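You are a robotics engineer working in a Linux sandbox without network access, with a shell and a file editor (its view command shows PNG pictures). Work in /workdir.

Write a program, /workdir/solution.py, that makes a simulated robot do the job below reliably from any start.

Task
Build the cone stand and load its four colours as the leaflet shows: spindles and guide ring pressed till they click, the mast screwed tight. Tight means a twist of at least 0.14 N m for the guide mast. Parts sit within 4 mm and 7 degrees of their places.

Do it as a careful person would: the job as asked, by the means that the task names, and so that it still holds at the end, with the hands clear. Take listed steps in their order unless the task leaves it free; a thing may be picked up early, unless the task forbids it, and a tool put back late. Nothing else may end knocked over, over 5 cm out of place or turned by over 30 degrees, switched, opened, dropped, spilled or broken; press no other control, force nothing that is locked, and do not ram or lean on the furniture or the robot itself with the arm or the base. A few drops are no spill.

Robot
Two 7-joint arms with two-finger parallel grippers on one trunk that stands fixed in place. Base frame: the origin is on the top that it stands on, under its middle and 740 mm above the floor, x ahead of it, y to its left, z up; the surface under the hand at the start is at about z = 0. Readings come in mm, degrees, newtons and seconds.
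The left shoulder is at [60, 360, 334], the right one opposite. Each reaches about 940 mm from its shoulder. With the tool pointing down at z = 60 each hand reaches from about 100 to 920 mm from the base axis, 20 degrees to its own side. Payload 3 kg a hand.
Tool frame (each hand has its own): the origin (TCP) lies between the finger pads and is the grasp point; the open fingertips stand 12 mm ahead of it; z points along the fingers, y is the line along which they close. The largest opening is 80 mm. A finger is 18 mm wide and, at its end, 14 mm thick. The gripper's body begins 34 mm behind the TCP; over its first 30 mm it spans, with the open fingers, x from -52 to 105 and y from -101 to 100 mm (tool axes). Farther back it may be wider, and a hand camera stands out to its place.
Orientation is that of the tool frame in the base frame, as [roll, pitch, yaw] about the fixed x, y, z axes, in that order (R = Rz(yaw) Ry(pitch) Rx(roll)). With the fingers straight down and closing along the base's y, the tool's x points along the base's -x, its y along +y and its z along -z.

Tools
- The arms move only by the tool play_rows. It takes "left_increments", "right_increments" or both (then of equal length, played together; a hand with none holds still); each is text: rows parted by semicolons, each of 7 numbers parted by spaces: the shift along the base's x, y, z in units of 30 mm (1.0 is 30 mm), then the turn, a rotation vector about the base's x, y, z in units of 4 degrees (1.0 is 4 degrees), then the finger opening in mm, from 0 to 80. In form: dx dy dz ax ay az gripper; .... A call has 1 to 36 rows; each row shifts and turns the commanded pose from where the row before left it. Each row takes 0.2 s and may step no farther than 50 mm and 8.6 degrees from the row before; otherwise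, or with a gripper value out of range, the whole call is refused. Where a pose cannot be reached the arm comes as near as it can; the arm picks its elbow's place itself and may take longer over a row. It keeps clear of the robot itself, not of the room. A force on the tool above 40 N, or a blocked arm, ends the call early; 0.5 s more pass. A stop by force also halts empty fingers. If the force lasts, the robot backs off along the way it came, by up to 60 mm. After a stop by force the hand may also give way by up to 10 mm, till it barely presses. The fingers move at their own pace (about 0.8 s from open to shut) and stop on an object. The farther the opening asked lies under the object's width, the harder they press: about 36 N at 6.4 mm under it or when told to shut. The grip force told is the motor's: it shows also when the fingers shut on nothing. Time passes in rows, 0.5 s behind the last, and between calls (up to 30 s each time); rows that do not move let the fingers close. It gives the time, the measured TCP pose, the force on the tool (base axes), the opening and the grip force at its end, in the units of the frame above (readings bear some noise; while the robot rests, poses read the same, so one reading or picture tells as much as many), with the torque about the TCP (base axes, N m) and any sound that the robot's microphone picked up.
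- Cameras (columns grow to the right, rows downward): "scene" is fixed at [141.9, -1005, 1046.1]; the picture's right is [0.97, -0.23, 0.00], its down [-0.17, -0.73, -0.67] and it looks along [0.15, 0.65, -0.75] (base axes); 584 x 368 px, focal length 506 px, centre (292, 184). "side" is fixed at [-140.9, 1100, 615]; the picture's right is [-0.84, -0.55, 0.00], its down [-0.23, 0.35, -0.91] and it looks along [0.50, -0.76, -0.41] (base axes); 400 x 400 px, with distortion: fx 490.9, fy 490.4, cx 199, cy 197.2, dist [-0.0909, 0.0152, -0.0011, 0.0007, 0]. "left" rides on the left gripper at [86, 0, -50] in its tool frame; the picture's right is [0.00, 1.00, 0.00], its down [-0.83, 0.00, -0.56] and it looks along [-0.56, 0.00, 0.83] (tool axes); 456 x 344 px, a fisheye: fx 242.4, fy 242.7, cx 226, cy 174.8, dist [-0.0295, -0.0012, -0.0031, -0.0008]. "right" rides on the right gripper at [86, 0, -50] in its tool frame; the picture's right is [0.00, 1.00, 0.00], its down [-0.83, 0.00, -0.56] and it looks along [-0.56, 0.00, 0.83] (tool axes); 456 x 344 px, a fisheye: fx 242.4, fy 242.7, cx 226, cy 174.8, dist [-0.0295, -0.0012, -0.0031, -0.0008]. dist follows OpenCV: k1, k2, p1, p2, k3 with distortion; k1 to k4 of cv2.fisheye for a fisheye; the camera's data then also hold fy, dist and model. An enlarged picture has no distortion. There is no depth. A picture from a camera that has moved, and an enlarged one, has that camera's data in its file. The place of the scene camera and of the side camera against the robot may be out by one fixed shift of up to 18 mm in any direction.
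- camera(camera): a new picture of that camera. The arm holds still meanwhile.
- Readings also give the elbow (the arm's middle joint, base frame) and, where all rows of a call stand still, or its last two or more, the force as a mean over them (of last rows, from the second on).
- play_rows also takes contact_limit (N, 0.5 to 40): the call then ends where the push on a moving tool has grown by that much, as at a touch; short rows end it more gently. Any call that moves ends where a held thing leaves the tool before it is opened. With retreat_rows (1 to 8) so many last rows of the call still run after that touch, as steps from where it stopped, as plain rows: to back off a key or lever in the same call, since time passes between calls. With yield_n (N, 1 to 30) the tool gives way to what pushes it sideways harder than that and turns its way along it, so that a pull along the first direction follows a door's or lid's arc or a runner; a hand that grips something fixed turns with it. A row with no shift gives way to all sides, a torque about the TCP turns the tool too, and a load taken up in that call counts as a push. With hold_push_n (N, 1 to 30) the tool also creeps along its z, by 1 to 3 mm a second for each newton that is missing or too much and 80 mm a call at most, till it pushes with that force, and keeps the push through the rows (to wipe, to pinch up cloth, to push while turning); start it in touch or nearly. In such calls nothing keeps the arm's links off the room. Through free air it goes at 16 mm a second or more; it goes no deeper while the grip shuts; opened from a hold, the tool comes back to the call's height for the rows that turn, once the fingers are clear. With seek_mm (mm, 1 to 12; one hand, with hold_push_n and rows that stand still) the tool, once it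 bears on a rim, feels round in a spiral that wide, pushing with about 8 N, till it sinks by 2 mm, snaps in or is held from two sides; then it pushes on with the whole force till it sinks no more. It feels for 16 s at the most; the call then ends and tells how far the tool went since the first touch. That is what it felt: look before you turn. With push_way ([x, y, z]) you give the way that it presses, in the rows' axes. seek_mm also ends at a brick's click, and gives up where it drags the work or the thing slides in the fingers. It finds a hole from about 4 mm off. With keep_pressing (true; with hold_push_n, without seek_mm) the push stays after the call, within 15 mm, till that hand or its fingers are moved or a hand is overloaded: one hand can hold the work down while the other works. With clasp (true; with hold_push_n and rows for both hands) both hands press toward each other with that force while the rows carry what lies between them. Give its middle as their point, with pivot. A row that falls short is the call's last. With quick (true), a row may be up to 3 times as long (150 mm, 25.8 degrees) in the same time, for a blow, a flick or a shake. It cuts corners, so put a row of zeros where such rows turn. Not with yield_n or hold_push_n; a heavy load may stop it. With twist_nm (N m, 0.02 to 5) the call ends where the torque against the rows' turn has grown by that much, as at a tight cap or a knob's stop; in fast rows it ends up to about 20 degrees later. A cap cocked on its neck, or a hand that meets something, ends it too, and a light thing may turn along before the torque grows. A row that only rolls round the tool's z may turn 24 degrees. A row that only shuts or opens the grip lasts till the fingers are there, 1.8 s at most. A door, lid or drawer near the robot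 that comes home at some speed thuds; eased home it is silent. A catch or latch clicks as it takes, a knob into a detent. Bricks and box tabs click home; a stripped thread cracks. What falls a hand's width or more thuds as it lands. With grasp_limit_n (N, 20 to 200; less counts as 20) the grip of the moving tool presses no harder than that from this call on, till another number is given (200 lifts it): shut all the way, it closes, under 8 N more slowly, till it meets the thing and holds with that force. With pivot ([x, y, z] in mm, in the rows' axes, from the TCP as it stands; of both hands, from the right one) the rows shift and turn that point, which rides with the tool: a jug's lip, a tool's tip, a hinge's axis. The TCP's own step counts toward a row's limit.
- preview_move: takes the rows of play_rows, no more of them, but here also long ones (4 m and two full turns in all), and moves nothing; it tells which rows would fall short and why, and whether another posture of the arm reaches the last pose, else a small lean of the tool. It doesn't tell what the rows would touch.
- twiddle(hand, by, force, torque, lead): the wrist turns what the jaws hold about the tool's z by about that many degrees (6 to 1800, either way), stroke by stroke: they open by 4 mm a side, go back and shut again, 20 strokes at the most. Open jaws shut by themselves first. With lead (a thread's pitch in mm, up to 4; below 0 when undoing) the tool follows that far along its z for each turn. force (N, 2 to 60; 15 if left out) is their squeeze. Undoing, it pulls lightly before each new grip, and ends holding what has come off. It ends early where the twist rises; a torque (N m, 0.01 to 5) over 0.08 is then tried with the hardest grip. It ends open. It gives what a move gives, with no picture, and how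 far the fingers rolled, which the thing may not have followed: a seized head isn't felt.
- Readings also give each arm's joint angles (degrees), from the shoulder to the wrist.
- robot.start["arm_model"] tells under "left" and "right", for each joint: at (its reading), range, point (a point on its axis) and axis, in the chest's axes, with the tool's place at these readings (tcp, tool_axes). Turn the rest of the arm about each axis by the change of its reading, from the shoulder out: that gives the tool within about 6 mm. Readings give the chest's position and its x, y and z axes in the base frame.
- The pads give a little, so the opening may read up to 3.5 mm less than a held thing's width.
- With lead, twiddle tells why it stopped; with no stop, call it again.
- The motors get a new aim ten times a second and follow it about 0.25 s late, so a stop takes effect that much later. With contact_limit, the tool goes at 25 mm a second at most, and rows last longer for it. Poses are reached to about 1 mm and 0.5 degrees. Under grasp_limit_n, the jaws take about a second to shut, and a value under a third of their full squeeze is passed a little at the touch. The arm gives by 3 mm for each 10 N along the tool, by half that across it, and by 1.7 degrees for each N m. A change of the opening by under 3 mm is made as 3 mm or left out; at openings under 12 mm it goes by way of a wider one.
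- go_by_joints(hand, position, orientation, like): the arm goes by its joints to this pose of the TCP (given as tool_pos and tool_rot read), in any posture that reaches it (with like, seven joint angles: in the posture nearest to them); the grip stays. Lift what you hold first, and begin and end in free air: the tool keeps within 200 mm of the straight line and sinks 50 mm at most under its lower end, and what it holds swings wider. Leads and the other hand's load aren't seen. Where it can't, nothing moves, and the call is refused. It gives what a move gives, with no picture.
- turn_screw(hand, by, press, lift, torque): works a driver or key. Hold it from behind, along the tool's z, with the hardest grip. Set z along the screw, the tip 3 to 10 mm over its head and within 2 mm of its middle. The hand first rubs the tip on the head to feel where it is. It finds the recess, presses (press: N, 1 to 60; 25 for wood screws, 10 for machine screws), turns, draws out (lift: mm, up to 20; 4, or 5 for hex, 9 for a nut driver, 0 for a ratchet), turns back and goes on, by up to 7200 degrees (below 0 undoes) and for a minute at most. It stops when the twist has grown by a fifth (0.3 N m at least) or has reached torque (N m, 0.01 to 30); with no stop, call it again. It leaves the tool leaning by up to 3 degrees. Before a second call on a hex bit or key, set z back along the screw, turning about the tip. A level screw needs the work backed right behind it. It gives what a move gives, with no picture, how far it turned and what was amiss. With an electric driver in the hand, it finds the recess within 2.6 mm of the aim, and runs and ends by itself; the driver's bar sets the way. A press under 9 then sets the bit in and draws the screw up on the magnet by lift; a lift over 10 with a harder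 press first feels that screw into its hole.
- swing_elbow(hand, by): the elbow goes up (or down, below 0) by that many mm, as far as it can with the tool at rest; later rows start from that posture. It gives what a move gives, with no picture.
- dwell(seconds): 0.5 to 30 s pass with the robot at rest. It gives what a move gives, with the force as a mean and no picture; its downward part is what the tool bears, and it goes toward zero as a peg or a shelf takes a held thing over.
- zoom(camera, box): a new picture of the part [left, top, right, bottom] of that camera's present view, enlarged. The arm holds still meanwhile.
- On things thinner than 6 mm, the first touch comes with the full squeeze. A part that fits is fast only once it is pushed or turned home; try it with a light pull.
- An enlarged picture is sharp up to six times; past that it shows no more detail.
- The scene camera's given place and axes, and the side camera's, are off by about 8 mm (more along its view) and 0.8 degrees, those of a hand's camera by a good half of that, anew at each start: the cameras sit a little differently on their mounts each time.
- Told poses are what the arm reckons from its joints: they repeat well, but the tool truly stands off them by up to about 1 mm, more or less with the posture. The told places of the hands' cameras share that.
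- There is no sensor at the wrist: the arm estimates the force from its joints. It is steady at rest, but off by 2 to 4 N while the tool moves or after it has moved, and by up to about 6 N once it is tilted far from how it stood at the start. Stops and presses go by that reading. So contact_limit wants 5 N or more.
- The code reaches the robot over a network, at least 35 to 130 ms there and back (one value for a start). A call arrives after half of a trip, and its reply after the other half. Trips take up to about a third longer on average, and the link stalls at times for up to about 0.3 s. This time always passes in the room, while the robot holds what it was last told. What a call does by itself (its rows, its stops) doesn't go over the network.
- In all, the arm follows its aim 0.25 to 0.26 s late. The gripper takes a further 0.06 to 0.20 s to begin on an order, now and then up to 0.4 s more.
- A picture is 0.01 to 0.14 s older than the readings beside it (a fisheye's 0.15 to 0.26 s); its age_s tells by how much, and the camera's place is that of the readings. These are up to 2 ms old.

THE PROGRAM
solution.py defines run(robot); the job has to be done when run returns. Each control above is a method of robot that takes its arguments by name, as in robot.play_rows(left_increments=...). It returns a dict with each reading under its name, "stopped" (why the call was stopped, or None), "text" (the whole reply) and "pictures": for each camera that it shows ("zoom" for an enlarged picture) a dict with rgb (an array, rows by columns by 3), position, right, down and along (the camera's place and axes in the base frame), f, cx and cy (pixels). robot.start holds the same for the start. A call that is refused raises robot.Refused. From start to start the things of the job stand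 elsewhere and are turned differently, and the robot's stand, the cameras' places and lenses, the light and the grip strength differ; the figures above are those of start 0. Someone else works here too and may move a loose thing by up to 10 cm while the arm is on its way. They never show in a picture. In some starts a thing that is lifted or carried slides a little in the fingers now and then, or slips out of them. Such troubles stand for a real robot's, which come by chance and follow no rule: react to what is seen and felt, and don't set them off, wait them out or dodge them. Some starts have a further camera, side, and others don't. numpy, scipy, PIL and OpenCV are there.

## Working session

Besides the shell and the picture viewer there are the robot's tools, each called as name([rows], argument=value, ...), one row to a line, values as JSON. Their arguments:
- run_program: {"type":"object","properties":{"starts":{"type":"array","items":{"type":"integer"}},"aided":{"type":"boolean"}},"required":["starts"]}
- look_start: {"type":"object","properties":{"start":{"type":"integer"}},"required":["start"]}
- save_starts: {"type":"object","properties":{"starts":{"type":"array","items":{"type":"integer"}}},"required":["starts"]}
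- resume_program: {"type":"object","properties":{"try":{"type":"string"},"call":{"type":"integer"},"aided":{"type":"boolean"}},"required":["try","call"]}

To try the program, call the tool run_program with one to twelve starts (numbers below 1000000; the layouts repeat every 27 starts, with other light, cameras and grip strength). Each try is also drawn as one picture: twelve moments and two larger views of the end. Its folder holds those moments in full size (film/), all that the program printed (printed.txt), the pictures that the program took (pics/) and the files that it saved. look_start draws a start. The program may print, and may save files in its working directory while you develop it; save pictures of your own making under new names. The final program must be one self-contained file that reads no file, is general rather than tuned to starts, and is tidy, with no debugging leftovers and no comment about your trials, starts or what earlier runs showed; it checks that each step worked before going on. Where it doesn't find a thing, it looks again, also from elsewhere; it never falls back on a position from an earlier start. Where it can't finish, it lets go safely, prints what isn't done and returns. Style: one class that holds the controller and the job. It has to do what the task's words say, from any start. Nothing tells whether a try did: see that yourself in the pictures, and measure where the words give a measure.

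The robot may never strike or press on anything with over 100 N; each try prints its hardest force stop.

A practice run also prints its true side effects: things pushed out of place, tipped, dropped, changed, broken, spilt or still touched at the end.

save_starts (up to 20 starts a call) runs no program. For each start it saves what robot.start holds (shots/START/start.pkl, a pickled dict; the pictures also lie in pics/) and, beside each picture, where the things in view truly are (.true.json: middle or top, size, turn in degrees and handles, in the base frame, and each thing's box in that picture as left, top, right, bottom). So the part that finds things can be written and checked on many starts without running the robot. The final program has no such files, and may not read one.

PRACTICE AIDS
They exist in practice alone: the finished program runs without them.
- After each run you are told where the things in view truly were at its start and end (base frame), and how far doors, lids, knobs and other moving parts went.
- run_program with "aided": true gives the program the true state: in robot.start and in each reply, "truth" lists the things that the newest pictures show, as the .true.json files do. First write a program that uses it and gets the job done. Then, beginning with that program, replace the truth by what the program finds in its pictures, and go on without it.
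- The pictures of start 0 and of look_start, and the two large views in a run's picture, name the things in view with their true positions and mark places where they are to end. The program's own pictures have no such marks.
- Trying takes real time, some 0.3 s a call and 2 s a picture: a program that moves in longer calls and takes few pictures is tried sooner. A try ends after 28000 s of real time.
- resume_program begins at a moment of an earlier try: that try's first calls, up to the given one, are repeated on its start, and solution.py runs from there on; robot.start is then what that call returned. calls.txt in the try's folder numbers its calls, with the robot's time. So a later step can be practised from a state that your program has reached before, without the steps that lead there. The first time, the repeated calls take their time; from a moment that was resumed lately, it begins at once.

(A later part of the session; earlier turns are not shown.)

```bash
cd /workdir; cat src/20_move.py src/30_see.py
```

```text
    # ------------------------------------------------------------------ motion

    @staticmethod
    def other(hand):
        return HANDS[1 - HANDS.index(hand)]

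    def between(self, hand, start, end, shares, swing):
        """Poses on a straight leg, or on a swing round the arm's own axis that the wrist can follow."""
        shares = np.asarray(shares, float)[:, None]
        if not swing:
            return start + shares * np.r_[end[:3] - start[:3], self.wrap(end[3] - start[3]), end[4] - start[4]]
        arm = self.arms[hand]
        first, last = (np.array([self.apart(p, arm.foot), self.bearing(p[:3] - arm.foot), p[2],
                                 self.wrist_roll(hand, p), p[4]]) for p in (start, end))
        reach, bearing, height, roll, lean = (first + shares * (last - first)).T
        return np.c_[arm.foot[0] + reach * np.cos(np.radians(bearing)), arm.foot[1] + reach * np.sin(np.radians(bearing)),
                     height, bearing + 180 - arm.side * roll, lean]

    def steps_needed(self, hand, start, end, swing, shift, turn):
        change = np.diff(self.between(hand, start, end, np.linspace(0, 1, 9), swing), axis=0)
        return 8 * max(np.linalg.norm(change[:, :3], axis=1).max() / shift,
                       np.linalg.norm(change[:, 3:], axis=1).max() / turn)

    def rows(self, hand, rows, **options):
        """Plays rows of (shift, rotation vector), minding the commanded pose."""
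        arm = self.arms[hand]
        text = ";".join(" ".join("%.5f" % value for value in (*(shift / 30), *(turn / 4), arm.opening))
                        for shift, turn in rows)
        reply = self.call("play_rows", **{hand + "_increments": text}, **options)
        place, axes = arm.aim
        for shift, turn in rows:
            place, axes = place + shift, Rotation.from_rotvec(turn, degrees=True).as_matrix() @ axes
        now = self.measured(hand)
        followed = np.linalg.norm(now[0] - place) < 2 and np.abs(now[1] - axes).max() < 0.03
        arm.aim = (place, axes) if followed and not reply["stopped"] and "hold_push_n" not in options else now
        if self.warned_of_loss(reply):
            self.check_grip(hand)
        return reply

    @staticmethod
    def warned_of_loss(reply):
        return "left the tool" in (reply["stopped"] or "")

    def rest(self, hand, count=1, **options):
        return self.rows(hand, [(np.zeros(3), np.zeros(3))] * count, **options)

    def set_opening(self, hand, opening):
        self.arms[hand].opening = float(np.clip(opening, 0, 80))
        self.rest(hand, 2)

    def leg(self, hand, goal, swing=False, speed=40.0):
        """A move through free air, which has to get there."""
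        if not self.glide(hand, goal, swing, speed)["stopped"] and not self.arrived(hand, goal):
            if np.linalg.norm(self.pose(hand)[:3] - goal[:3]) < 15:
                self.glide(hand, goal)
        if not self.arrived(hand, goal):
            raise self.Trouble("the %s hand did not get to its pose" % hand)

    def glide(self, hand, goal, swing=False, speed=40.0, **options):
        """One eased move toward a pose."""
        arm, start = self.arms[hand], self.pose(hand)
        start[:3] = arm.aim[0]
        needed = self.steps_needed(hand, start, goal, swing, speed, 7.0)
        count = int(np.ceil(needed)) + 1
        if count > 2 and "contact_limit" not in options:
            pace = np.minimum(np.minimum(np.arange(1, count + 2), np.arange(count + 1, 0, -1)) / 2.5, 1)
        else:
            pace = np.ones(count)
        poses = self.between(hand, start, goal, np.cumsum(pace) / pace.sum(), swing)
        skew = Rotation.from_matrix(arm.aim[1] @ self.axes(start).T).as_rotvec()
        place, axes = arm.aim
        rows = []
        for number, pose in enumerate(poses, 1):
            turned = Rotation.from_rotvec(skew * (1 - number / len(poses))).as_matrix() @ self.axes(pose)
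            rows.append((pose[:3] - place, Rotation.from_matrix(turned @ axes.T).as_rotvec(degrees=True)))
            place, axes = pose[:3], turned
        for first in range(0, len(rows), MAX_ROWS):
            reply = self.rows(hand, rows[first:first + MAX_ROWS], **options)
            if reply["stopped"]:
                break
        if self.warned_of_loss(reply) and not self.arrived(hand, goal):
            return self.glide(hand, goal, swing, speed, **options)
        return reply

    def arrived(self, hand, goal):
        place, axes = self.measured(hand)
        return np.linalg.norm(place - goal[:3]) < 4 and np.abs(axes - self.axes(goal)).max() < 0.05

    def stand_off(self, hand, pose, height):
        """The pose at this height, drawn away from the other arm's column and eased till it is well in reach."""
        arm, result = self.arms[hand], self.raised(pose, height - pose[2])
        outward, from_other = ((pose[:3] - self.arms[one].foot)[:2] for one in (hand, self.other(hand)))
        if height > pose[2] + 60:
            result[4] = np.clip(pose[4], -25, 22)
            result[:2] += max(0, 290 - np.linalg.norm(from_other)) * self.unit(self.unit(from_other) - self.unit(outward))
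        for _ in range(8 * (height > pose[2] + 30)):
            angles, wrist = self.solve(hand, result), result[:3] - 215 * self.axes(result)[:, 2]
            if (angles is not None and 42 < angles[3] < 168 and self.joint_room(hand, angles).min() > 4
                    and wrist[0] < SHELF[0] - 160):
                break
            result[:2] += np.clip(430 - self.apart(result, arm.foot), -20, 20) * self.unit(outward)
            result[4] *= 0.85
        return result

    def route(self, hand, start, angles, goal, spheres, load=None):
        """The lowest clear way: its legs (pose, swing) and the joint angles at its end.

        It passes over the height of the cones, which may have been moved, unless it leads from slab to slab.
        """
        arm, lowest = self.arms[hand], CARRY_FLOOR + 90
        if load is not None:
            hang = max((load[:, 3] - load[:, :3] @ self.axes(pose)[2]).max() for pose in (start, goal))
            lowest = hang + (SLAB_FLOOR if self.ground(start[None, :3]) and self.ground(goal[None, :3]) else CARRY_FLOOR)
        if self.apart(goal, start) < 15 and abs(self.wrap(goal[3] - start[3])) < 20:
            gap, end = self.sweep(hand, self.between(hand, start, goal, np.linspace(0.25, 1, 4), False), angles,
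                                  spheres, arm.opening, load)
            if gap > 2:
                return [(goal, False)], end
        best = None
        for height in np.arange(max(lowest, min(start[2], goal[2])), 470, 30.0):
            if height < max(start[2], goal[2]) - 100:
                continue
            over_start = self.stand_off(hand, start, max(height, start[2]))
            over_goal = self.stand_off(hand, goal, max(height, goal[2]))
            legs = [(over_start, False), (over_goal, True), (goal, False)]
            if np.any(over_goal[[0, 1, 4]] != goal[[0, 1, 4]]):
                legs.insert(2, (self.raised(goal, 30), False))
            if np.any(over_start[[0, 1, 4]] != start[[0, 1, 4]]):
                legs.insert(0, (self.raised(start, 30), False))
            here, end, slack, used = start, angles, np.inf, []
            for pose, swing in legs:
                needed = self.steps_needed(hand, here, pose, swing, 22.0, 10.0)
                if needed > 0.05:
                    shares = np.linspace(0, 1, int(needed) + 2)[1:]
                    gap, end = self.sweep(hand, self.between(hand, here, pose, shares, swing), end, spheres,
                                          arm.opening, load)
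                    slack = min(slack, gap - 12 if swing else gap - 1)
                    used.append((pose, swing))
                    if end is None:
                        break
                here = pose
            if slack > 0:
                return used, end
            if slack > -6 and (best is None or slack > best[0]):
                best = (slack, used, end)
        return best[1:] if best else (None, None)

    def travel(self, hand, goal):
        """Takes a hand, and what it holds, to a pose by a clear way."""
        arm = self.arms[hand]
        self.unpark(hand)
        load = self.load(arm.held)
        spheres = self.surroundings(hand)
        legs, _ = self.route(hand, self.pose(hand), self.joints(hand), goal, spheres, load)
        if legs is None and load is None:
            self.withdraw(hand)
            legs, _ = self.route(hand, self.pose(hand), self.joints(hand), goal, spheres)
        if legs is None:
            raise self.Trouble("there is no clear way for the %s hand" % hand)
        for pose, swing in legs:
            self.leg(hand, pose, swing, 42.0 if load is None else 30.0)
            if swing and load is None:
                self.straighten(hand)

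    def load(self, held):
        """The spheres of what a hand holds, in its tool frame, with room for it to slide."""
        if held is None:
            return None
        return np.vstack([self.placed(held.thing.kind, held.foot - slide * held.axis, held.axis)
                          for slide in (0, SLIDE_ROOM)])

    def by_joints(self, hand, angles, place, axes):
        self.call("go_by_joints", hand=hand, position=[float(v) for v in place], like=[float(v) for v in angles],
                  orientation=Rotation.from_matrix(axes).as_euler("xyz", degrees=True).tolist())
        self.arms[hand].aim = self.measured(hand)

    def straighten(self, hand):
        """Brings an elbow that has wandered sideways back up, in free air."""
        pose = self.raised(self.pose(hand), 15)
        angles = self.solve(hand, pose)
        if angles is None or np.abs(angles - self.joints(hand)).max() < 20:
            return
        if self.clearance(hand, angles, pose, self.surroundings(hand), self.arms[hand].opening) > 15:
            with contextlib.suppress(self.Trouble):
                self.by_joints(hand, angles, pose[:3], self.axes(pose))

    def home(self, hand, bearing=0.0):
        """A pose high over the table, in easy reach, at this bearing outward from the arm's axis."""
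        arm = self.arms[hand]
        direction = -arm.side * bearing
        return np.array([*(arm.foot + self.yawed(direction) @ [460, 0, 370]), direction + 180, 0.0])

    def withdraw(self, hand):
        """Lifts the hand out of where it is and takes it home."""
        pose = self.pose(hand)
        if pose[2] < 300:
            self.glide(hand, self.raised(pose, 30), contact_limit=15)
            self.glide(hand, self.stand_off(hand, pose, 300.0))
        self.leg(hand, self.home(hand), swing=True)
        self.straighten(hand)

    def parked_angles(self, hand, point):
        """The idle posture: hand swung outward, the shoulder's narrow side facing the point."""
        arm = self.arms[hand]
        facing = float(np.clip(arm.side * self.bearing(point - arm.foot), -30, 70))
        if arm.facing is not None and (abs(facing - arm.facing) < 8 or self.apart(point, arm.foot) > 380):
            facing = arm.facing
        return np.array([facing, -12, -75 - facing, 112, 0, 70, 0])

    def park(self, hand, point):
        """Gets an arm out of the way of work at this point."""
        arm = self.arms[hand]
        angles = self.parked_angles(hand, point)
        if arm.facing is None:
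            self.travel(hand, self.home(hand, 75))
        if arm.facing != angles[0]:
            self.by_joints(hand, angles, *self.forward(hand, angles)[:2])
            arm.facing = angles[0]

    def unpark(self, hand):
        arm = self.arms[hand]
        if arm.facing is not None:
            pose = self.home(hand, 75)
            self.by_joints(hand, self.solve(hand, pose), pose[:3], self.axes(pose))
            arm.facing = None


    # ------------------------------------------------------------------ pictures

    def look(self, hand, point=None, radius=None):
        """A view from a hand's camera: all that it sees, or enlarged round a point."""
        if not self.settled:
            self.call("dwell", seconds=0.7)
        if point is None:
            return self.view(hand, self.call("camera", camera=hand)["pictures"][hand])
        arm, (place, turn) = self.arms[hand], self.measured(hand)
        whole = SimpleNamespace(lens=arm.lens, eye=place + turn @ arm.mount[0], axes=turn @ arm.mount[1])
        half = max(38.0, arm.lens["f"] * np.arctan(radius / np.linalg.norm(point - whole.eye)))
        size = np.array(arm.lens["rgb"].shape[1::-1])
        half = min(half, size.min() / 2)
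        middle = np.clip(self.project(whole, point), half, size - half)
        box = [int(value) for value in (*(middle - half), *(middle + half))]
        return self.view(hand, self.call("zoom", camera=hand, box=box)["pictures"]["zoom"])

    def view(self, hand, picture):
        arm, rgb = self.arms[hand], picture["rgb"].astype(np.float32)
        if arm.white is None:
            pixels = rgb[20:220, 80:-80].reshape(-1, 3)
            arm.white = np.median(pixels[pixels.sum(1) > np.median(pixels.sum(1))], axis=0)
        colour = cv2.GaussianBlur(rgb, (0, 0), 0.8) / arm.white
        if picture.get("model") == "fisheye":
            arm.exposure = np.clip(np.percentile(colour[10:250, 50:-50].min(2), 82), 0.7, 1.5)
        view = SimpleNamespace(hand=hand, lens=picture, tool=self.measured(hand), opening=self.state[hand + "_width"],
                               hsv=cv2.cvtColor(colour / np.float32(arm.exposure), cv2.COLOR_RGB2HSV),
                               tone=np.log(rgb + 15), slopes={}, tints={})
        view.eye, view.axes = self.camera_place(view, arm.camera_error)
        return view

    @staticmethod
    def camera_place(view, error):
        """The camera's place and axes, put right by its error (shift, turn) in the tool frame."""
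        lens, turn = view.lens, view.tool[1]
        axes = np.array([lens["right"], lens["down"], lens["along"]]).T
        return (np.array(lens["position"]) + turn @ error[:3],
                Rotation.from_rotvec(turn @ error[3:], degrees=True).as_matrix() @ axes)

    @staticmethod
    def project(view, points):
        lens, local = view.lens, (points - view.eye) @ view.axes
        if lens.get("model") == "fisheye":
            aside = np.maximum(np.linalg.norm(local[..., :2], axis=-1), 1e-9)
            angle = np.minimum(np.arctan2(aside, local[..., 2]), 1.5)
            scale = angle * np.polyval([*lens["dist"][::-1], 1], angle ** 2) / aside
        else:
            scale = 1 / np.maximum(local[..., 2], 1e-3)
        return local[..., :2] * scale[..., None] * [lens["f"], lens.get("fy", lens["f"])] + [lens["cx"], lens["cy"]]

    @staticmethod
    def sample(image, pixels):
        parts = np.array_split(np.clip(pixels, -1e4, 1e4).astype(np.float32), len(pixels) // 30000 + 1)
        return np.concatenate([cv2.remap(image, part[..., 0], part[..., 1], cv2.INTER_LINEAR) for part in parts])

    def tint(self, view, name):
        """How well each pixel has this colour, from 0 to 1."""
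< truncated lines 285-293 >
        """The mean of a colour over those of the points that are in sight."""
        values = self.sample(self.tint(view, name), self.project(view, points)[None])[0]
        seen = self.in_sight(view, points)
        return float(values[seen].mean()) if seen.any() else 0.0

    def in_sight(self, view, points):
        """Which points lie in the picture, with no finger before them."""
        pixels, (place, turn) = self.project(view, points), view.tool
        seen = np.all((pixels > 3) & (pixels < np.array(view.tone.shape[1::-1]) - 4), axis=-1)
        eye = (view.eye - place) @ turn
        rays = (points - view.eye) @ turn
        rays = np.where(np.abs(rays) < 1e-9, 1e-9, rays)
        for low, high in self.hand_boxes(view.opening)[[0, -4, -3, -2, -1]]:
            first, second = (low - eye) / rays, (high - eye) / rays
            enters, leaves = np.minimum(first, second).max(-1), np.maximum(first, second).min(-1)
            seen &= ~((enters < leaves) & (enters > 0) & (enters < 1))
        return seen

    def shown(self, view, edges, without=()):
        """Those edge points that are in sight, with no known thing before them."""
        spheres, held = self.standing(without), self.arms[view.hand].held
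        if held is not None and not self.among(held.thing, without):
            spheres = np.vstack([spheres, self.placed(held.thing.kind, *self.carried(held, *view.tool))])
        rays, offsets = edges[:, :3] - view.eye, spheres[:, :3] - view.eye
        lengths = (rays ** 2).sum(1)[:, None]
        share = rays @ offsets.T / lengths
        hidden = ((offsets ** 2).sum(1) - share ** 2 * lengths < spheres[:, 3] ** 2) & (share > 0) & (share < 0.98)
        return edges[self.in_sight(view, edges[:, :3]) & ~hidden.any(1)]

    def blot_known(self, view, name):
        """Wipes a colour out of a view wherever a known thing shows."""
        image, spheres = self.tint(view, name), self.standing()
        radii = view.lens["f"] * (spheres[:, 3] + 1.5) / np.linalg.norm(spheres[:, :3] - view.eye, axis=1)
        for pixel, radius in zip(self.project(view, spheres[:, :3]), radii):
            cv2.circle(image, tuple(int(value) for value in pixel.round()), int(round(radius)), 0, -1)

    def spots(self, views, tint, heights, half, yaws=(0,), count=4):
        """The best places (x, y, yaw, z) for a level patch of a colour that all the views show.

        The patch is a disc of this radius, or a rectangle of these half sides.
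        """
        step = 2.0
        reach = int(np.linalg.norm(half) / step + 8)
        patch = step * (np.indices((2 * reach + 1, 2 * reach + 1)).transpose(1, 2, 0) - reach)
        kernels = []
        for yaw in yaws:
            outside = (np.linalg.norm(patch, axis=-1) - half if np.isscalar(half)
                       else (np.abs(patch @ self.yawed(yaw)[:2, :2]) - half).max(-1))
            inner, band = outside <= 0, (outside > 3) & (outside < 14)
            kernels.append(inner / inner.sum() - 0.8 * band / band.sum())
        xs, ys = np.meshgrid(*(np.arange(low, high, step) for low, high in TABLE), indexing="ij")
        best, where = np.zeros(xs.shape, np.float32), np.zeros((*xs.shape, 2))
        for height in heights:
            level, chart = np.dstack([xs, ys, np.full(xs.shape, height)]), np.ones(xs.shape, np.float32)
            for view in views:
                chart = np.minimum(chart, self.sample(self.tint(view, tint), self.project(view, level)))
            for view in views:
                chart[chart > 0] *= self.in_sight(view, level[chart > 0])
            for yaw, kernel in zip(yaws, kernels):
                score = cv2.filter2D(chart, -1, kernel)
                where[score > best] = yaw, height
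                best = np.maximum(best, score)
        found = []
        while len(found) < count and best.max() > 0.08:
            i, j = np.unravel_index(best.argmax(), best.shape)
            found.append(np.array([xs[i, j], ys[i, j], *where[i, j]]))
            cv2.circle(best, (int(j), int(i)), int(max(1.4 * np.min(half), 20) / step), 0, -1)
        return found

    def rim_spots(self, views, heights, count):
        """The best places (x, y, yaw, z) for the rims of a level pad, whose grey alone is too like a shadow."""
        rims = np.vstack([self.circle(np.zeros(3), radius, points) for radius, points in ((28, 22), (9, 8))])
        points = np.stack(np.meshgrid(*(np.arange(low, high, 4.0) for low, high in TABLE), heights), -1).reshape(-1, 3)
        for view in views:
            points = points[np.linalg.norm((points - view.eye)[:, :2], axis=1) < 1.5 * (view.eye - points)[:, 2]]
            points = points[self.in_sight(view, points)]
            if len(points):
                grey = self.sample(self.tint(view, "felt"), self.project(view, points[:, None] + 0.65 * rims[:22:4, :3]))
                points = points[grey.mean(1) > 0.35]
        scores = np.ones(len(points))
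        for view in views if len(points) else ():
            blur = 1.8 * view.lens["f"] / view.eye[2]
            scores *= self.edge_strength(view, points[:, None] + rims[:, :3], rims[:, 3:], blur).mean(1)
        found = []
        while len(found) < count and scores.max(initial=0) > 0.2 ** len(views):
            best = points[scores.argmax()]
            found.append(np.array([*best[:2], 0, best[2]]))
            scores[np.linalg.norm((points - best)[:, :2], axis=1) < 25] = 0
        return found

    # ------------------------------------------------------------------ fitting edges

    def edge_strength(self, view, points, directions, blur):
        """How clearly the picture has an edge along each direction at each point, from 0 to 1."""
        blur = round(1.2 * 1.4 ** max(0, round(np.log(blur / 1.2) / np.log(1.4))), 2)
        if blur not in view.slopes:
            soft = cv2.GaussianBlur(view.tone, (0, 0), blur) * (0.31 * np.hypot(blur, 1.0))
            view.slopes[blur] = cv2.Sobel(soft, -1, 1, 0), cv2.Sobel(soft, -1, 0, 1)
        pixels = self.project(view, points)
        along = self.unit(self.project(view, points + 0.1 * directions) - pixels)
        across_x, across_y = (self.sample(slope, pixels) for slope in view.slopes[blur])
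        cos, sin = along[..., :1], along[..., 1:]
        strength = np.maximum(np.linalg.norm(across_y * cos - across_x * sin, axis=-1)
                              - np.linalg.norm(across_x * cos + across_y * sin, axis=-1), 0)
        return strength / (strength + 0.1)

    def match(self, sights, pivot, freedoms, reluctance=0.0):
        """Moves model edges onto the pictures'. Each sight is a view with its edges (point, direction).

        Each freedom is the largest shift and turn about the pivot that is tried, as six numbers. With reluctance,
        a larger move has to fit the better. Returns the shift, the turn and how well the edges fit, from 0 to 1.
        """
        sights = [(view, edges) for view, edges in sights if len(edges) >= 8]
        if not sights:
            return np.zeros(3), np.eye(3), 0.0
        freedoms, size = np.array(freedoms, float), len(freedoms)

        def moved(edges, amounts):
            twists = amounts @ freedoms
            turns = Rotation.from_rotvec(twists[:, 3:], degrees=True).as_matrix().transpose(0, 2, 1)
            return pivot + twists[:, None, :3] + (edges[:, :3] - pivot) @ turns, edges[:, 3:] @ turns

        def scores(amounts, blur):
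            strengths = np.hstack([self.edge_strength(view, *moved(edges, amounts), blur) for view, edges in sights])
            return strengths.mean(1) - reluctance * (amounts ** 2).sum(1)

        def sways(view, edges):
            pixels = self.project(view, edges[:, :3])
            across = self.unit(self.project(view, edges[:, :3] + 0.1 * edges[:, 3:]) - pixels)[:, ::-1] * [1, -1]
            return ((self.project(view, moved(edges, 0.01 * np.eye(size))[0]) - pixels) * across).sum(-1) * 100

        sway = np.hstack([sways(*sight) for sight in sights])
        spans = np.maximum(np.sqrt((sway ** 2).mean(1)), 1.0)
        coarse = 1.2
        while np.prod(2 * np.ceil(spans / coarse) + 1) > 3400:
            coarse *= 1.05
        grid = np.array(list(itertools.product(*(np.linspace(-1, 1, 2 * int(np.ceil(span / coarse)) + 1)
                                                 for span in spans))))
        values, vectors = np.linalg.eigh(sway @ sway.T / sway.shape[1])
        around = np.array([one for one in itertools.product((0, -1, 1), repeat=size) if np.count_nonzero(one) < 3])
        around = around @ (vectors / np.sqrt(values + 4)).T
        ranking, best = scores(grid, 0.9 * coarse), (-1.0, None)
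        for _ in range(4):
            amounts, step = grid[ranking.argmax()], coarse / 1.5
            ranking[np.abs((grid - amounts) * spans).max(1) < 2.5 * coarse] = -1
            while step > 0.12:
                trials = np.clip(amounts + step * around, -1, 1)
                results = scores(trials, max(1.2, step))
                amounts = trials[results.argmax()]
                step *= 0.5 if results.argmax() == 0 else 0.93
            best = max(best, (results.max(), amounts), key=lambda entry: entry[0])
        twist = best[1] @ freedoms
        return twist[:3], Rotation.from_rotvec(twist[3:], degrees=True).as_matrix(), float(best[0])

    @staticmethod
    def level_freedoms(shift, turn=0.0, lift=0.0):
        rows = [[shift, 0, 0, 0, 0, 0], [0, shift, 0, 0, 0, 0], [0, 0, lift, 0, 0, 0], [0, 0, 0, 0, 0, turn]]
        return [row for row in rows if any(row)]

    def line(self, start, end, count):
        """Edge points (point, direction) on a line."""
        start, end = np.asarray(start, float), np.asarray(end, float)
        shares = (np.arange(count)[:, None] + 0.5) / count
        return np.c_[start + shares * (end - start), np.tile(self.unit(end - start), (count, 1))]

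    @staticmethod
    def circle(middle, radius, count):
        """Edge points on a level circle."""
        angles = 2 * np.pi * np.arange(count) / count
        cos, sin, zero = np.cos(angles), np.sin(angles), np.zeros(count)
        return np.c_[middle + radius * np.c_[cos, sin, zero], -sin, cos, zero]

    def slab_edges(self, name, slab, eye=None):
        """The top edges and the empty holes of the plate or the block, and its lower edges that face an eye."""
        shape = SLABS[name]
        edges = [self.circle(self.on(slab, hole, shape["top"]), HOLE_RADIUS, 16) for hole in self.empty_holes(name)]
        corners = np.array([[1, 1], [-1, 1], [-1, -1], [1, -1]]) * shape["half"]
        for first, second in zip(corners, np.roll(corners, -1, axis=0)):
            count = int(np.linalg.norm(second - first) / 8)
            middle = self.on(slab, (first + second) / 2, 0)
            faces_eye = eye is not None and (eye - middle)[:2] @ (middle - slab)[:2] > 0
            edges += [self.line(self.on(slab, first, z), self.on(slab, second, z), count)
                      for z in ((shape["top"], 0) if faces_eye else (shape["top"],))]
        return np.vstack(edges)

    @staticmethod
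    def radius(kind, height):
        radii, heights = np.array(PARTS[kind]["outline"], float).T
        return np.interp(height, heights, radii, left=0, right=0)

    @staticmethod
    def middle(kind, foot, axis):
        return foot + PARTS[kind]["outline"][-1][1] / 2 * axis

    def part_edges(self, kind, foot, axis, eye):
        """The rims and flanks of a round part that show from the eye."""
        part, frame = PARTS[kind], self.frame_along(axis)
        outline, local = np.array(part["outline"], float), (eye - foot) @ frame
        edges = [self.circle(z * UP, radius, int(12 + 1.4 * radius)) for radius, z in part["rims"]]
        for (r0, z0), (r1, z1) in zip(outline, outline[1:]):
            share = (r0 + (r1 - r0) * (local[2] - z0) / max(z1 - z0, 1e-9)) / np.linalg.norm(local[:2])
            if z1 - z0 > 4 and abs(share) < 1:
                for angle in np.arctan2(local[1], local[0]) + np.array([1, -1]) * np.arccos(share):
                    out = np.array([np.cos(angle), np.sin(angle), 0])
                    edges.append(self.line(r0 * out + z0 * UP, r1 * out + z1 * UP, int(np.clip((z1 - z0) / 2.5, 2, 20))))
        if kind == "ring":
            wire = self.circle(HOOP_HEIGHT * UP, HOOP_RADIUS, 72)
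            aside = np.c_[HOOP_WIRE * self.unit(np.cross(wire[:, 3:], wire[:, :3] - local)), np.zeros((len(wire), 3))]
            edges += [wire + aside, wire - aside]
        edges = np.vstack(edges)
        rays = edges[:, None, :3] + np.geomspace(1, 190, 45)[:, None] * self.unit(local - edges[:, :3])[:, None]
        edges = edges[~np.any(np.linalg.norm(rays[..., :2], axis=2) < self.radius(kind, rays[..., 2]) - 0.25, axis=1)]
        return np.c_[foot + edges[:, :3] @ frame.T, edges[:, 3:] @ frame.T]

    def fit_part(self, views, thing, foot, axis, freedoms, pivot=None, least_shown=0.4, reluctance=0.0, seen_above=-99):
        """The foot and axis of a part near a guess, and how well its edges fit. A gripped pad is an oval."""
        pivot = foot if pivot is None else pivot
        if thing.place is not None:
            seen_above = max(seen_above, SLABS[thing.place.slab]["top"] - 0.5)
        for scale in (1.0, 0.25):
            sights, count = [], 0
            for view in views:
                edges = self.part_edges(thing.kind, foot, axis, view.eye)
                if thing.kind == "pad" and self.holder(thing):
                    closing, squash = view.tool[1][:, 1], 1 - view.opening / (2 * self.radius("pad", 0))
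                    edges[:, :3] -= squash * np.outer((edges[:, :3] - foot) @ closing, closing)
                edges = edges[edges[:, 2] > seen_above]
                sights.append((view, self.shown(view, edges, [thing])))
                count += len(edges)
            shift, turn, score = self.match(sights, pivot, scale * np.array(freedoms, float), reluctance * scale)
            foot, axis, pivot = pivot + shift + turn @ (foot - pivot), turn @ axis, pivot + shift
        return foot, axis, score * min(1.0, sum(len(edges) for _, edges in sights) / max(count, 1) / least_shown)

    def fit_slab(self, view, name, slab, shift, turn):
        """The place of the plate or the block near a guess, and how well its edges fit."""
        edges = self.slab_edges(name, slab, view.eye)
        shown = self.shown(view, edges)
        moved, turned, score = self.match([(view, shown)], self.on(slab, (0, 0), 0), self.level_freedoms(shift, turn))
        return slab + [*moved[:2], self.bearing(turned[:, 0])], score * min(1.0, len(shown) / len(edges) / 0.25)

    def fit_hole(self, view, middle, shift):
        """The middle of a hole near a guess, and how well its rim fits."""
        rim = self.shown(view, self.circle(middle, HOLE_RADIUS, 32))
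        moved, _, score = self.match([(view, rim)], middle, self.level_freedoms(shift))
        return middle + moved, score * min(1.0, len(rim) / 16)
```

```bash
cd /workdir; cat src/40_find.py
```

```text
    # ------------------------------------------------------------------ the plate, the block and the leaflet

    def empty_holes(self, name):
        taken = [thing.place.point for thing in self.things if thing.place is not None and thing.place.slab == name]
        return [hole for hole in SLABS[name]["holes"] if hole not in taken]

    def slot(self, kind, hole):
        """The place of a pin in a hole of the block."""
        return self.new_place("block", hole, SLABS["block"]["top"], PIN_IN_BLOCK[kind])

    def put(self, thing, place):
        """Notes that a part rests in this place."""
        thing.place, thing.foot, thing.axis = place, self.at(place, place.home), UP

    def move_slab(self, name, slab):
        """Notes where a slab lies, and with it the parts on it."""
        self.slabs[name] = slab
        for thing in self.things:
            if thing.place is not None and thing.place.slab == name:
                thing.foot = self.at(thing.place, thing.foot[2])

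    def measure_slab(self, view, name):
        """Refines a slab's place from its top edges, its holes and the pins that stand in it."""
        slab = self.slabs[name]
        groups = [self.shown(view, self.slab_edges(name, slab))]
        for thing in self.things:
            if thing.kind in PIN_IN_BLOCK and thing.place is not None and thing.place.slab == name:
                edges = self.part_edges(thing.kind, thing.foot, UP, view.eye)
                groups.append(self.shown(view, edges[edges[:, 2] >= SLABS[name]["top"]], [thing]))
        shift, turn, score = self.match([(view, np.vstack(groups))], self.on(slab, (0, 0), 0), self.level_freedoms(7, 2.5))
        if score > GOOD_FIT:
            self.move_slab(name, slab + [*shift[:2], self.bearing(turn[:, 0])])

    def face_plate(self, view, slab):
        """The plate turned so that its yellow label is at its front, or None if that is not clear."""
        label = [(-87, y) for y in range(-32, 33, 4)]
        turned = [np.array([*slab[:2], self.wrap(slab[2] + turn)]) for turn in (0, 90, 180, 270)]
        yellow = [self.tint_at(view, "yellow", np.array([self.on(one, point, SLABS["plate"]["top"]) for point in label]))
                  for one in turned]
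        return turned[int(np.argmax(yellow))] if max(yellow) > 0.15 and sorted(yellow)[2] < max(yellow) / 2 else None

    def find_slab(self, views, name):
        """Looks for the plate or the block: all over the table, or round where it was."""
        shape, before, best = SLABS[name], self.slabs[name], (GOOD_FIT, None)
        tint, period, reach = ("teal", 90, (25, 12)) if name == "plate" else ("brown", 180, (18, 6))
        for view in views:
            for spot in self.spots([view], tint, [shape["top"]], shape["half"], range(0, period, 6), 2):
                slab, score = self.fit_slab(view, name, spot[:3], *reach)
                if before is not None:
                    slab[2] = before[2] + self.wrap(slab[2] - before[2], period)
                elif name == "plate":
                    slab = self.face_plate(view, slab)
                if slab is not None and score > best[0] and (before is None or self.apart(slab, before) < MOVED_AT_MOST):
                    best = (score, slab)
        if best[1] is not None:
            self.move_slab(name, best[1])
        return best[1] is not None

    def sort_pins(self, views):
        """Tells which hole of the block holds the mast; the spindles stand in the others."""
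        mast, *spindles = [thing for thing in self.things if thing.kind in PIN_IN_BLOCK]

        def score(hole):
            self.put(mast, self.slot("mast", hole))
            return sum(self.fit_part([view], mast, mast.foot, UP, self.level_freedoms(8), seen_above=110)[2]
                       for view in views)

        first = max(SLABS["block"]["holes"], key=score)
        for pin, hole in zip([mast, *spindles], sorted(SLABS["block"]["holes"], key=lambda hole: self.apart(hole, first))):
            self.put(pin, self.slot(pin.kind, hole))

    def fit_panel(self, view, sheet, shift, turn):
        """The leaflet's place from the dark square of its view from above."""
        corners = PANEL_MIDDLE + PANEL_HALF * np.array([[1, 1], [-1, 1], [-1, -1], [1, -1], [1, 1]])
        points = [self.on_sheet(sheet, *corner) for corner in corners]
        edges = np.vstack([self.line(start, end, 20) for start, end in zip(points, points[1:])])
        pivot, seen = self.on_sheet(sheet, *PANEL_MIDDLE), self.in_sight(view, edges[:, :3])
        moved, turned, score = self.match([(view, edges[seen])], pivot, self.level_freedoms(shift, turn))
        origin = pivot + moved + turned @ (self.on_sheet(sheet, 0, 0) - pivot)
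        return np.array([*origin[:2], sheet[2] + self.bearing(turned[:, 0])]), score * min(1.0, seen.mean() / 0.7)

    def read_panel(self, view, sheet):
        """The colour at each corner of the plate as the panel shows it, or None if it is not clear."""
        ring = np.vstack([self.circle(np.zeros(3), radius, 16)[:, :2] for radius in (6.5, 8, 9.5)])
        shares = np.array([[self.tint_at(view, colour, np.array([
            self.on_sheet(sheet, *point) for point in PANEL_MIDDLE + PANEL_SCALE * np.array([-y, x]) + ring]))
            for colour in COLOURS] for x, y in CORNERS])
        order = shares.argmax(1)
        clear = len(set(order)) == len(COLOURS) and np.all(shares.max(1) > 0.04 + 2 * np.sort(shares, axis=1)[:, -2])
        front = np.array([self.on_sheet(sheet, *(PANEL_MIDDLE + [x, 3.5 - PANEL_HALF])) for x in range(-14, 15, 2)])
        return [COLOURS[index] for index in order] if clear and self.tint_at(view, "yellow", front) > 0.1 else None

    def read_leaflet(self, view):
        """Finds the leaflet in a view that the hand still has, and reads the cones' places off it."""
        middle, plate, guesses = self.on_sheet(np.zeros(3), *PANEL_MIDDLE), self.slabs["plate"], []
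        for spot in self.spots([view], "teal", [middle[2]], (PANEL_HALF, PANEL_HALF), range(-40, 41, 10), 12):
            if plate is None or self.apart(spot, plate) > 130:
                origin = spot[:2] - (self.yawed(spot[2]) @ middle)[:2]
                guesses.append(self.fit_panel(view, np.array([*origin, spot[2]]), 16, 25))
        for sheet, score in sorted(guesses, key=lambda guess: -guess[1])[:2]:
            if score > GOOD_FIT:
                close = self.look(view.hand, self.on_sheet(sheet, *PANEL_MIDDLE), 75)
                sheet, score = self.fit_panel(close, sheet, 6, 8)
                colours = self.read_panel(close, sheet) if score > GOOD_FIT else None
                if colours:
                    self.slabs["sheet"], self.colour_plan = sheet, colours
                    return

    # ------------------------------------------------------------------ finding the parts

    def coloured(self, view, thing, foot, axis):
        """How well a part in this place would show its colour, from 0 to 1."""
        frame = self.frame_along(axis)
        toward = self.unit(((view.eye - foot) @ frame) * [1, 1, 0])
        skin = np.vstack([self.circle(height * UP, radius, 16)[:, :3] for radius, height in PARTS[thing.kind]["skin"]])
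        near_side = self.unit(skin * [1, 1, 0]) @ toward > 0.3
        return self.tint_at(view, thing.tint, foot + skin[near_side] @ frame.T)

    def recognise(self, views, thing, foot, axis, freedoms):
        """Fits a part near a guess; the score counts only if the colour is right as well."""
        foot, axis, score = self.fit_part(views, thing, foot, axis, freedoms, self.middle(thing.kind, foot, axis))
        return foot, axis, score * min(1.0, np.mean([self.coloured(view, thing, foot, axis) for view in views]) / 0.15)

    def candidates(self, views, thing, heights, count):
        """The points at these heights, clear of the robot, where the views may show a part."""
        patch, bases = PARTS[thing.kind]["patch"], [np.zeros(3)] + [arm.foot for arm in self.arms.values()]
        if thing.kind == "pad":
            spots = self.rim_spots(views, heights, count)
        else:
            spots = self.spots(views, thing.tint, heights, patch, (0,) if np.isscalar(patch) else range(0, 180, 15), count)
        return [spot[[0, 1, 3]] for spot in spots if min(self.apart(spot, base) for base in bases) > 100]

    def sightings(self, view, thing):
        """The places (score, foot) where a part like this one stands on the table."""
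        part, found = PARTS[thing.kind], []
        height = np.mean(part["skin"], axis=0)[1]
        for spot in self.candidates([view], thing, [height], 6 if thing.kind == "pad" else 3):
            foot, _, score = self.recognise([view], thing, np.array([*spot[:2], 0]), UP,
                                            self.level_freedoms(25 if thing.kind == "cone" else 12))
            slant = self.apart(foot, view.eye) / view.eye[2]
            if score > part["sure"] and slant < 1.5:
                found.append((score - 0.1 * slant, foot))
        return found

    def find_standing(self, views, things):
        """Looks for these parts standing on the table; those that are not seen keep their places."""
        seen, found = {}, []
        for thing in things:
            if thing.name not in seen:
                seen[thing.name] = sorted((sighting for view in views for sighting in self.sightings(view, thing)),
                                          key=lambda sighting: -sighting[0])
            taken = [other.foot for other in self.things if other.name == thing.name and other.foot is not None
                     and (self.among(other, found) or not self.among(other, things))]
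            for _, foot in seen[thing.name]:
                if (all(self.apart(foot, place) > 35 for place in taken)
                        and (thing.foot is None or self.apart(foot, thing.foot) < MOVED_AT_MOST)):
                    thing.foot, thing.axis = foot, UP
                    found.append(thing)
                    break
        return found

    def lowest(self, kind, foot, axis):
        """The height of a part's lowest point."""
        circles = PARTS[kind]["outline"] + [(HOOP_RADIUS, HOOP_HEIGHT)] * (kind == "ring")
        return foot[2] + min(height * axis[2] - radius * np.hypot(*axis[:2]) for radius, height in circles)

    def attitudes(self, views, thing, point):
        """The ways (score, foot, axis) in which a part may rest if its colour shows near this point, the best first."""
        part, ways = PARTS[thing.kind], []
        height = np.mean(part["skin"], axis=0)[1]
        shifts = np.array(list(itertools.product((-10, -5, 0, 5, 10), (-10, -5, 0, 5, 10), (-14, -7, 0, 7, 14))), float)
        for tilt in np.radians(part["tilts"]):
            for bearing in np.linspace(0, 360, int(np.sin(tilt) * (14 + height / 2.2)) + 1, endpoint=False):
                axis = self.yawed(bearing) @ [np.sin(tilt), 0, np.cos(tilt)]
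                feet = point - height * axis + shifts
                feet = feet[feet[:, 2] + self.lowest(thing.kind, np.zeros(3), axis) > -5]
                scores = np.zeros(len(feet))
                for view in views if len(feet) else ():
                    edges = self.part_edges(thing.kind, np.zeros(3), axis, view.eye - feet.mean(0))[::2]
                    blur = 1.5 * view.lens["f"] / np.linalg.norm(point - view.eye)
                    scores += self.edge_strength(view, feet[:, None] + edges[:, :3], edges[:, 3:], blur).mean(1)
                    scores += 0.2 * self.coloured(view, thing, feet[scores.argmax()], axis)
                ways += [(scores.max(), feet[scores.argmax()], axis)] if len(feet) else []
        return sorted(ways, key=lambda way: -way[0])

    def tips(self, axis, turn):
        """The freedoms of a part to tip any way."""
        return np.c_[np.zeros((2, 3)), turn * self.frame_along(axis).T[:2]].tolist()

    def fit_freely(self, views, thing, foot, axis):
        """Recognises a part in views from two sides, free to shift and to tip. It has to rest on something."""
        for shift, turn in ((5, 10), (2, 4)):
            foot, axis, score = self.recognise(views, thing, foot, axis,
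                                               self.level_freedoms(shift, lift=shift) + self.tips(axis, turn))
        lowest = self.lowest(thing.kind, foot, axis)
        propped = self.gap(self.placed(thing.kind, foot, axis), self.part_spheres()) < 6
        return foot, axis, score * (lowest > -4 and (lowest < 30 or propped))

    def find_fallen(self, hand, thing, point):
        """Looks closely, from two sides, for a part that lies in any attitude near a point."""
        part = PARTS[thing.kind]
        views = self.look_round(hand, point, max(part["frame"], np.mean(part["skin"], axis=0)[1]) + 28)
        fits = [self.fit_freely(views, thing, foot, axis)
                for _, foot, axis in (self.attitudes(views, thing, point)[:6] if len(views) == 2 else ())]
        foot, axis, score = max(fits, key=lambda fit: fit[2], default=(None, UP, 0))
        if score > part["sure"] + 0.05:
            stands = self.tilt(axis) < 6 and abs(foot[2] - self.ground(foot[None])) < 3
            thing.foot, thing.axis = foot, UP if stands else axis
            self.settle(thing)
        return thing.foot is not None

    def settle(self, thing):
        """Notes it if a part that was found stands in the block, or on a free seat of its kind."""
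        if self.tilt(thing.axis) > 15:
            return
        for hole in self.empty_holes("block") if thing.kind in PIN_IN_BLOCK else ():
            if self.apart(thing.foot, self.on(self.slabs["block"], hole, 0)) < 6:
                self.put(thing, self.slot(thing.kind, hole))
        for other in self.things:
            seat = other.goal
            if (other.name == thing.name and other.place is not seat and thing.foot[2] < seat.entry - 1
                    and self.apart(thing.foot, self.at(seat, 0)) < 6):
                thing.goal, other.goal = seat, thing.goal
                return self.put(thing, seat)

    def look_round(self, hand, point, radius=None):
        """Views down on a point from two sides, as far as the hand can get there; with a radius, enlarged."""
        arm, views = self.arms[hand], []
        outward, spheres = self.bearing(point - arm.foot), self.surroundings(hand)
        arm.opening = 80.0
        for aside in (-75, 75):
            for height, lean in itertools.product((200, 250, 300, 350), (25, 10, 0, 38)):
                place = point + self.yawed(outward) @ [4 * lean - 60, aside, 0]
                pose = np.array([*place[:2], height + 30 * (radius is None), outward + 180, lean])
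                if self.sweep(hand, [pose], None, spheres, arm.opening)[0] > 20:
                    with contextlib.suppress(self.Trouble):
                        self.travel(hand, pose)
                        views.append(self.look(hand, None if radius is None else point, radius))
                    break
        return views

    def search(self, thing):
        """Looks for a part whose place is not known: first round where it was lost, then over the whole table."""
        first = [] if thing.lost_at is None else [thing.lost_at[:2]] * 2
        stations = sorted(SEARCH_STATIONS, key=lambda station: self.apart(station, (first or SEARCH_STATIONS)[0]))
        inspected = []
        for number, station in enumerate(first + stations):
            point = np.array([*station, 0.0])
            hand = min(HANDS, key=lambda hand: abs(self.apart(point, self.arms[hand].foot) - 430)
                       + (self.arms[hand].facing is not None) * (-120 if number == 1 else 120))
            self.park(self.other(hand), point)
            views = self.look_round(hand, point)
            if thing.kind not in PIN_IN_BLOCK and self.find_standing(views, [thing]):
                return
            for view in views:
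                self.blot_known(view, thing.tint)
            for spot in self.candidates(views, thing, FALLEN_HEIGHTS, 8)[:3] if len(views) == 2 else ():
                if not any(used == hand and np.linalg.norm(spot - old) < 15 for used, old in inspected):
                    inspected.append((hand, spot))
                    if self.find_fallen(hand, thing, spot):
                        return
        raise self.Stuck("the %s was not found" % thing.name)

    def forget(self, thing, point):
        thing.foot, thing.place, thing.lost_at = None, None, point

    def refresh(self, view):
        """Checks that what lies round the hand is where it was, and finds it anew if not."""
        here = view.tool[0]
        for name in SLABS:
            slab = self.slabs[name]
            if self.apart(slab, here) < 190:
                seen, score = self.fit_slab(view, name, slab, 14, 6)
                if score < GOOD_FIT:
                    self.find_slab([view], name)
                elif self.apart(seen, slab) > 5 or abs(seen[2] - slab[2]) > 2:
                    self.move_slab(name, seen)
                if self.apart(self.slabs[name], here) < 125:
                    self.measure_slab(view, name)
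        self.find_standing([view], [
            thing for thing in self.things
            if thing.foot is not None and thing.place is None and thing.kind not in PIN_IN_BLOCK
            and self.tilt(thing.axis) == 0 and self.apart(thing.foot, here) < (170 if thing.kind == "pad" else 260)
            and self.recognise([view], thing, thing.foot, UP, self.level_freedoms(10))[2] < PARTS[thing.kind]["sure"]])

    # ------------------------------------------------------------------ survey and calibration

    def take_stock(self, views):
        """Takes in whatever of the job is not yet known."""
        if self.slabs["plate"] is None:
            self.find_slab(views, "plate")
        if self.slabs["block"] is None and self.find_slab(views, "block"):
            self.sort_pins(views)
        for view in views:
            if self.colour_plan is None:
                self.read_leaflet(view)
        self.find_standing(views, [thing for thing in self.things if thing.foot is None and thing.kind not in PIN_IN_BLOCK])

    def survey(self):
        """Looks over the table with both hands, and from further places while anything is missing."""
        for hand in HANDS:
            x, y = self.pose(hand)[:2]
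            self.leg(hand, np.array([min(x, 440), y, 360, 180, 0]))
        for x, aside, z, lean in ((380, 240, 340, 20), (400, 330, 380, 25), (400, 170, 360, 5), (330, 400, 360, 30)):
            for hand in HANDS:
                self.leg(hand, np.array([x, -aside * self.arms[hand].side, z, 180, lean], float), swing=True)
            self.take_stock([self.look(hand) for hand in HANDS])
            missing = [name for name, slab in self.slabs.items() if slab is None]
            if not missing and all(thing.foot is not None for thing in self.things):
                return
        if missing:
            raise self.Trouble("the %s was not found" % " or the ".join(missing))

    def sight_holes(self, hand, roll, lean):
        """A view of the plate with the wrist so turned, and the pixels of the holes that show in it."""
        arm, top = self.arms[hand], SLABS["plate"]["top"]
        middle, spheres = self.on(self.slabs["plate"], (0, 0), top), self.surroundings(hand)
        heading = self.bearing(middle - arm.foot) + 180 - arm.side * roll
        for height in (130, 160, 190, 220, 250):
            pose = np.array([*middle[:2], height, heading, lean])
            if self.sweep(hand, [pose], None, spheres, arm.opening)[0] > 25:
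                break
        else:
            return None, []
        self.travel(hand, pose)
        view = self.look(hand, middle, 105)
        slab = self.fit_slab(view, "plate", self.slabs["plate"], 20, 4)[0]
        fits = [(hole, *self.fit_hole(view, self.on(slab, hole, top), 6)) for hole in SLABS["plate"]["holes"]]
        return view, [(hole, self.project(view, point)) for hole, point, score in fits if score > 0.75]

    def calibrate(self, hand):
        """Finds how the hand's camera truly sits, from the plate's holes seen with the wrist turned several ways.

        The unknowns are the camera's error, the plate's place and, for each view, how far the arm is off.
        """
        def misses(values):
            rows = [0.04 * values[:3], 0.4 * values[3:6], 0.25 * values[9:]]
            for (view, holes), offset in zip(sighted, values[9:].reshape(-1, 3)):
                view.eye, view.axes = self.camera_place(view, values[:6])
                for hole, pixel in holes:
                    point = self.on(values[6:9], hole, SLABS["plate"]["top"]) + offset
                    rows.append((self.project(view, point) - pixel) * np.linalg.norm(point - view.eye) / view.lens["f"])
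            return np.concatenate(rows)

        self.park(self.other(hand), self.on(self.slabs["plate"], (0, 0), 0))
        sighted = [self.sight_holes(hand, roll, lean) for roll, lean in ((0, 25), (70, 0), (-20, -18), (-100, 25), (-170, 0))]
        sighted = [(view, holes) for view, holes in sighted if holes]
        if sum(len(holes) for _, holes in sighted) >= 14:
            guess = np.r_[np.zeros(6), self.slabs["plate"], np.zeros(3 * len(sighted))]
            fit = least_squares(misses, guess, loss="soft_l1", f_scale=0.4)
            if np.percentile(np.abs(fit.fun), 85) < 0.8 and np.abs(fit.x[9:]).max() < 5:
                self.arms[hand].camera_error = fit.x[:6]
                return self.move_slab("plate", fit.x[6:9])
        self.travel(hand, np.array([*self.slabs["plate"][:2], 300, self.pose(hand)[3], 20]))
        self.find_slab([self.look(hand)], "plate")
        raise self.Trouble("the %s camera could not be calibrated" % hand)
```

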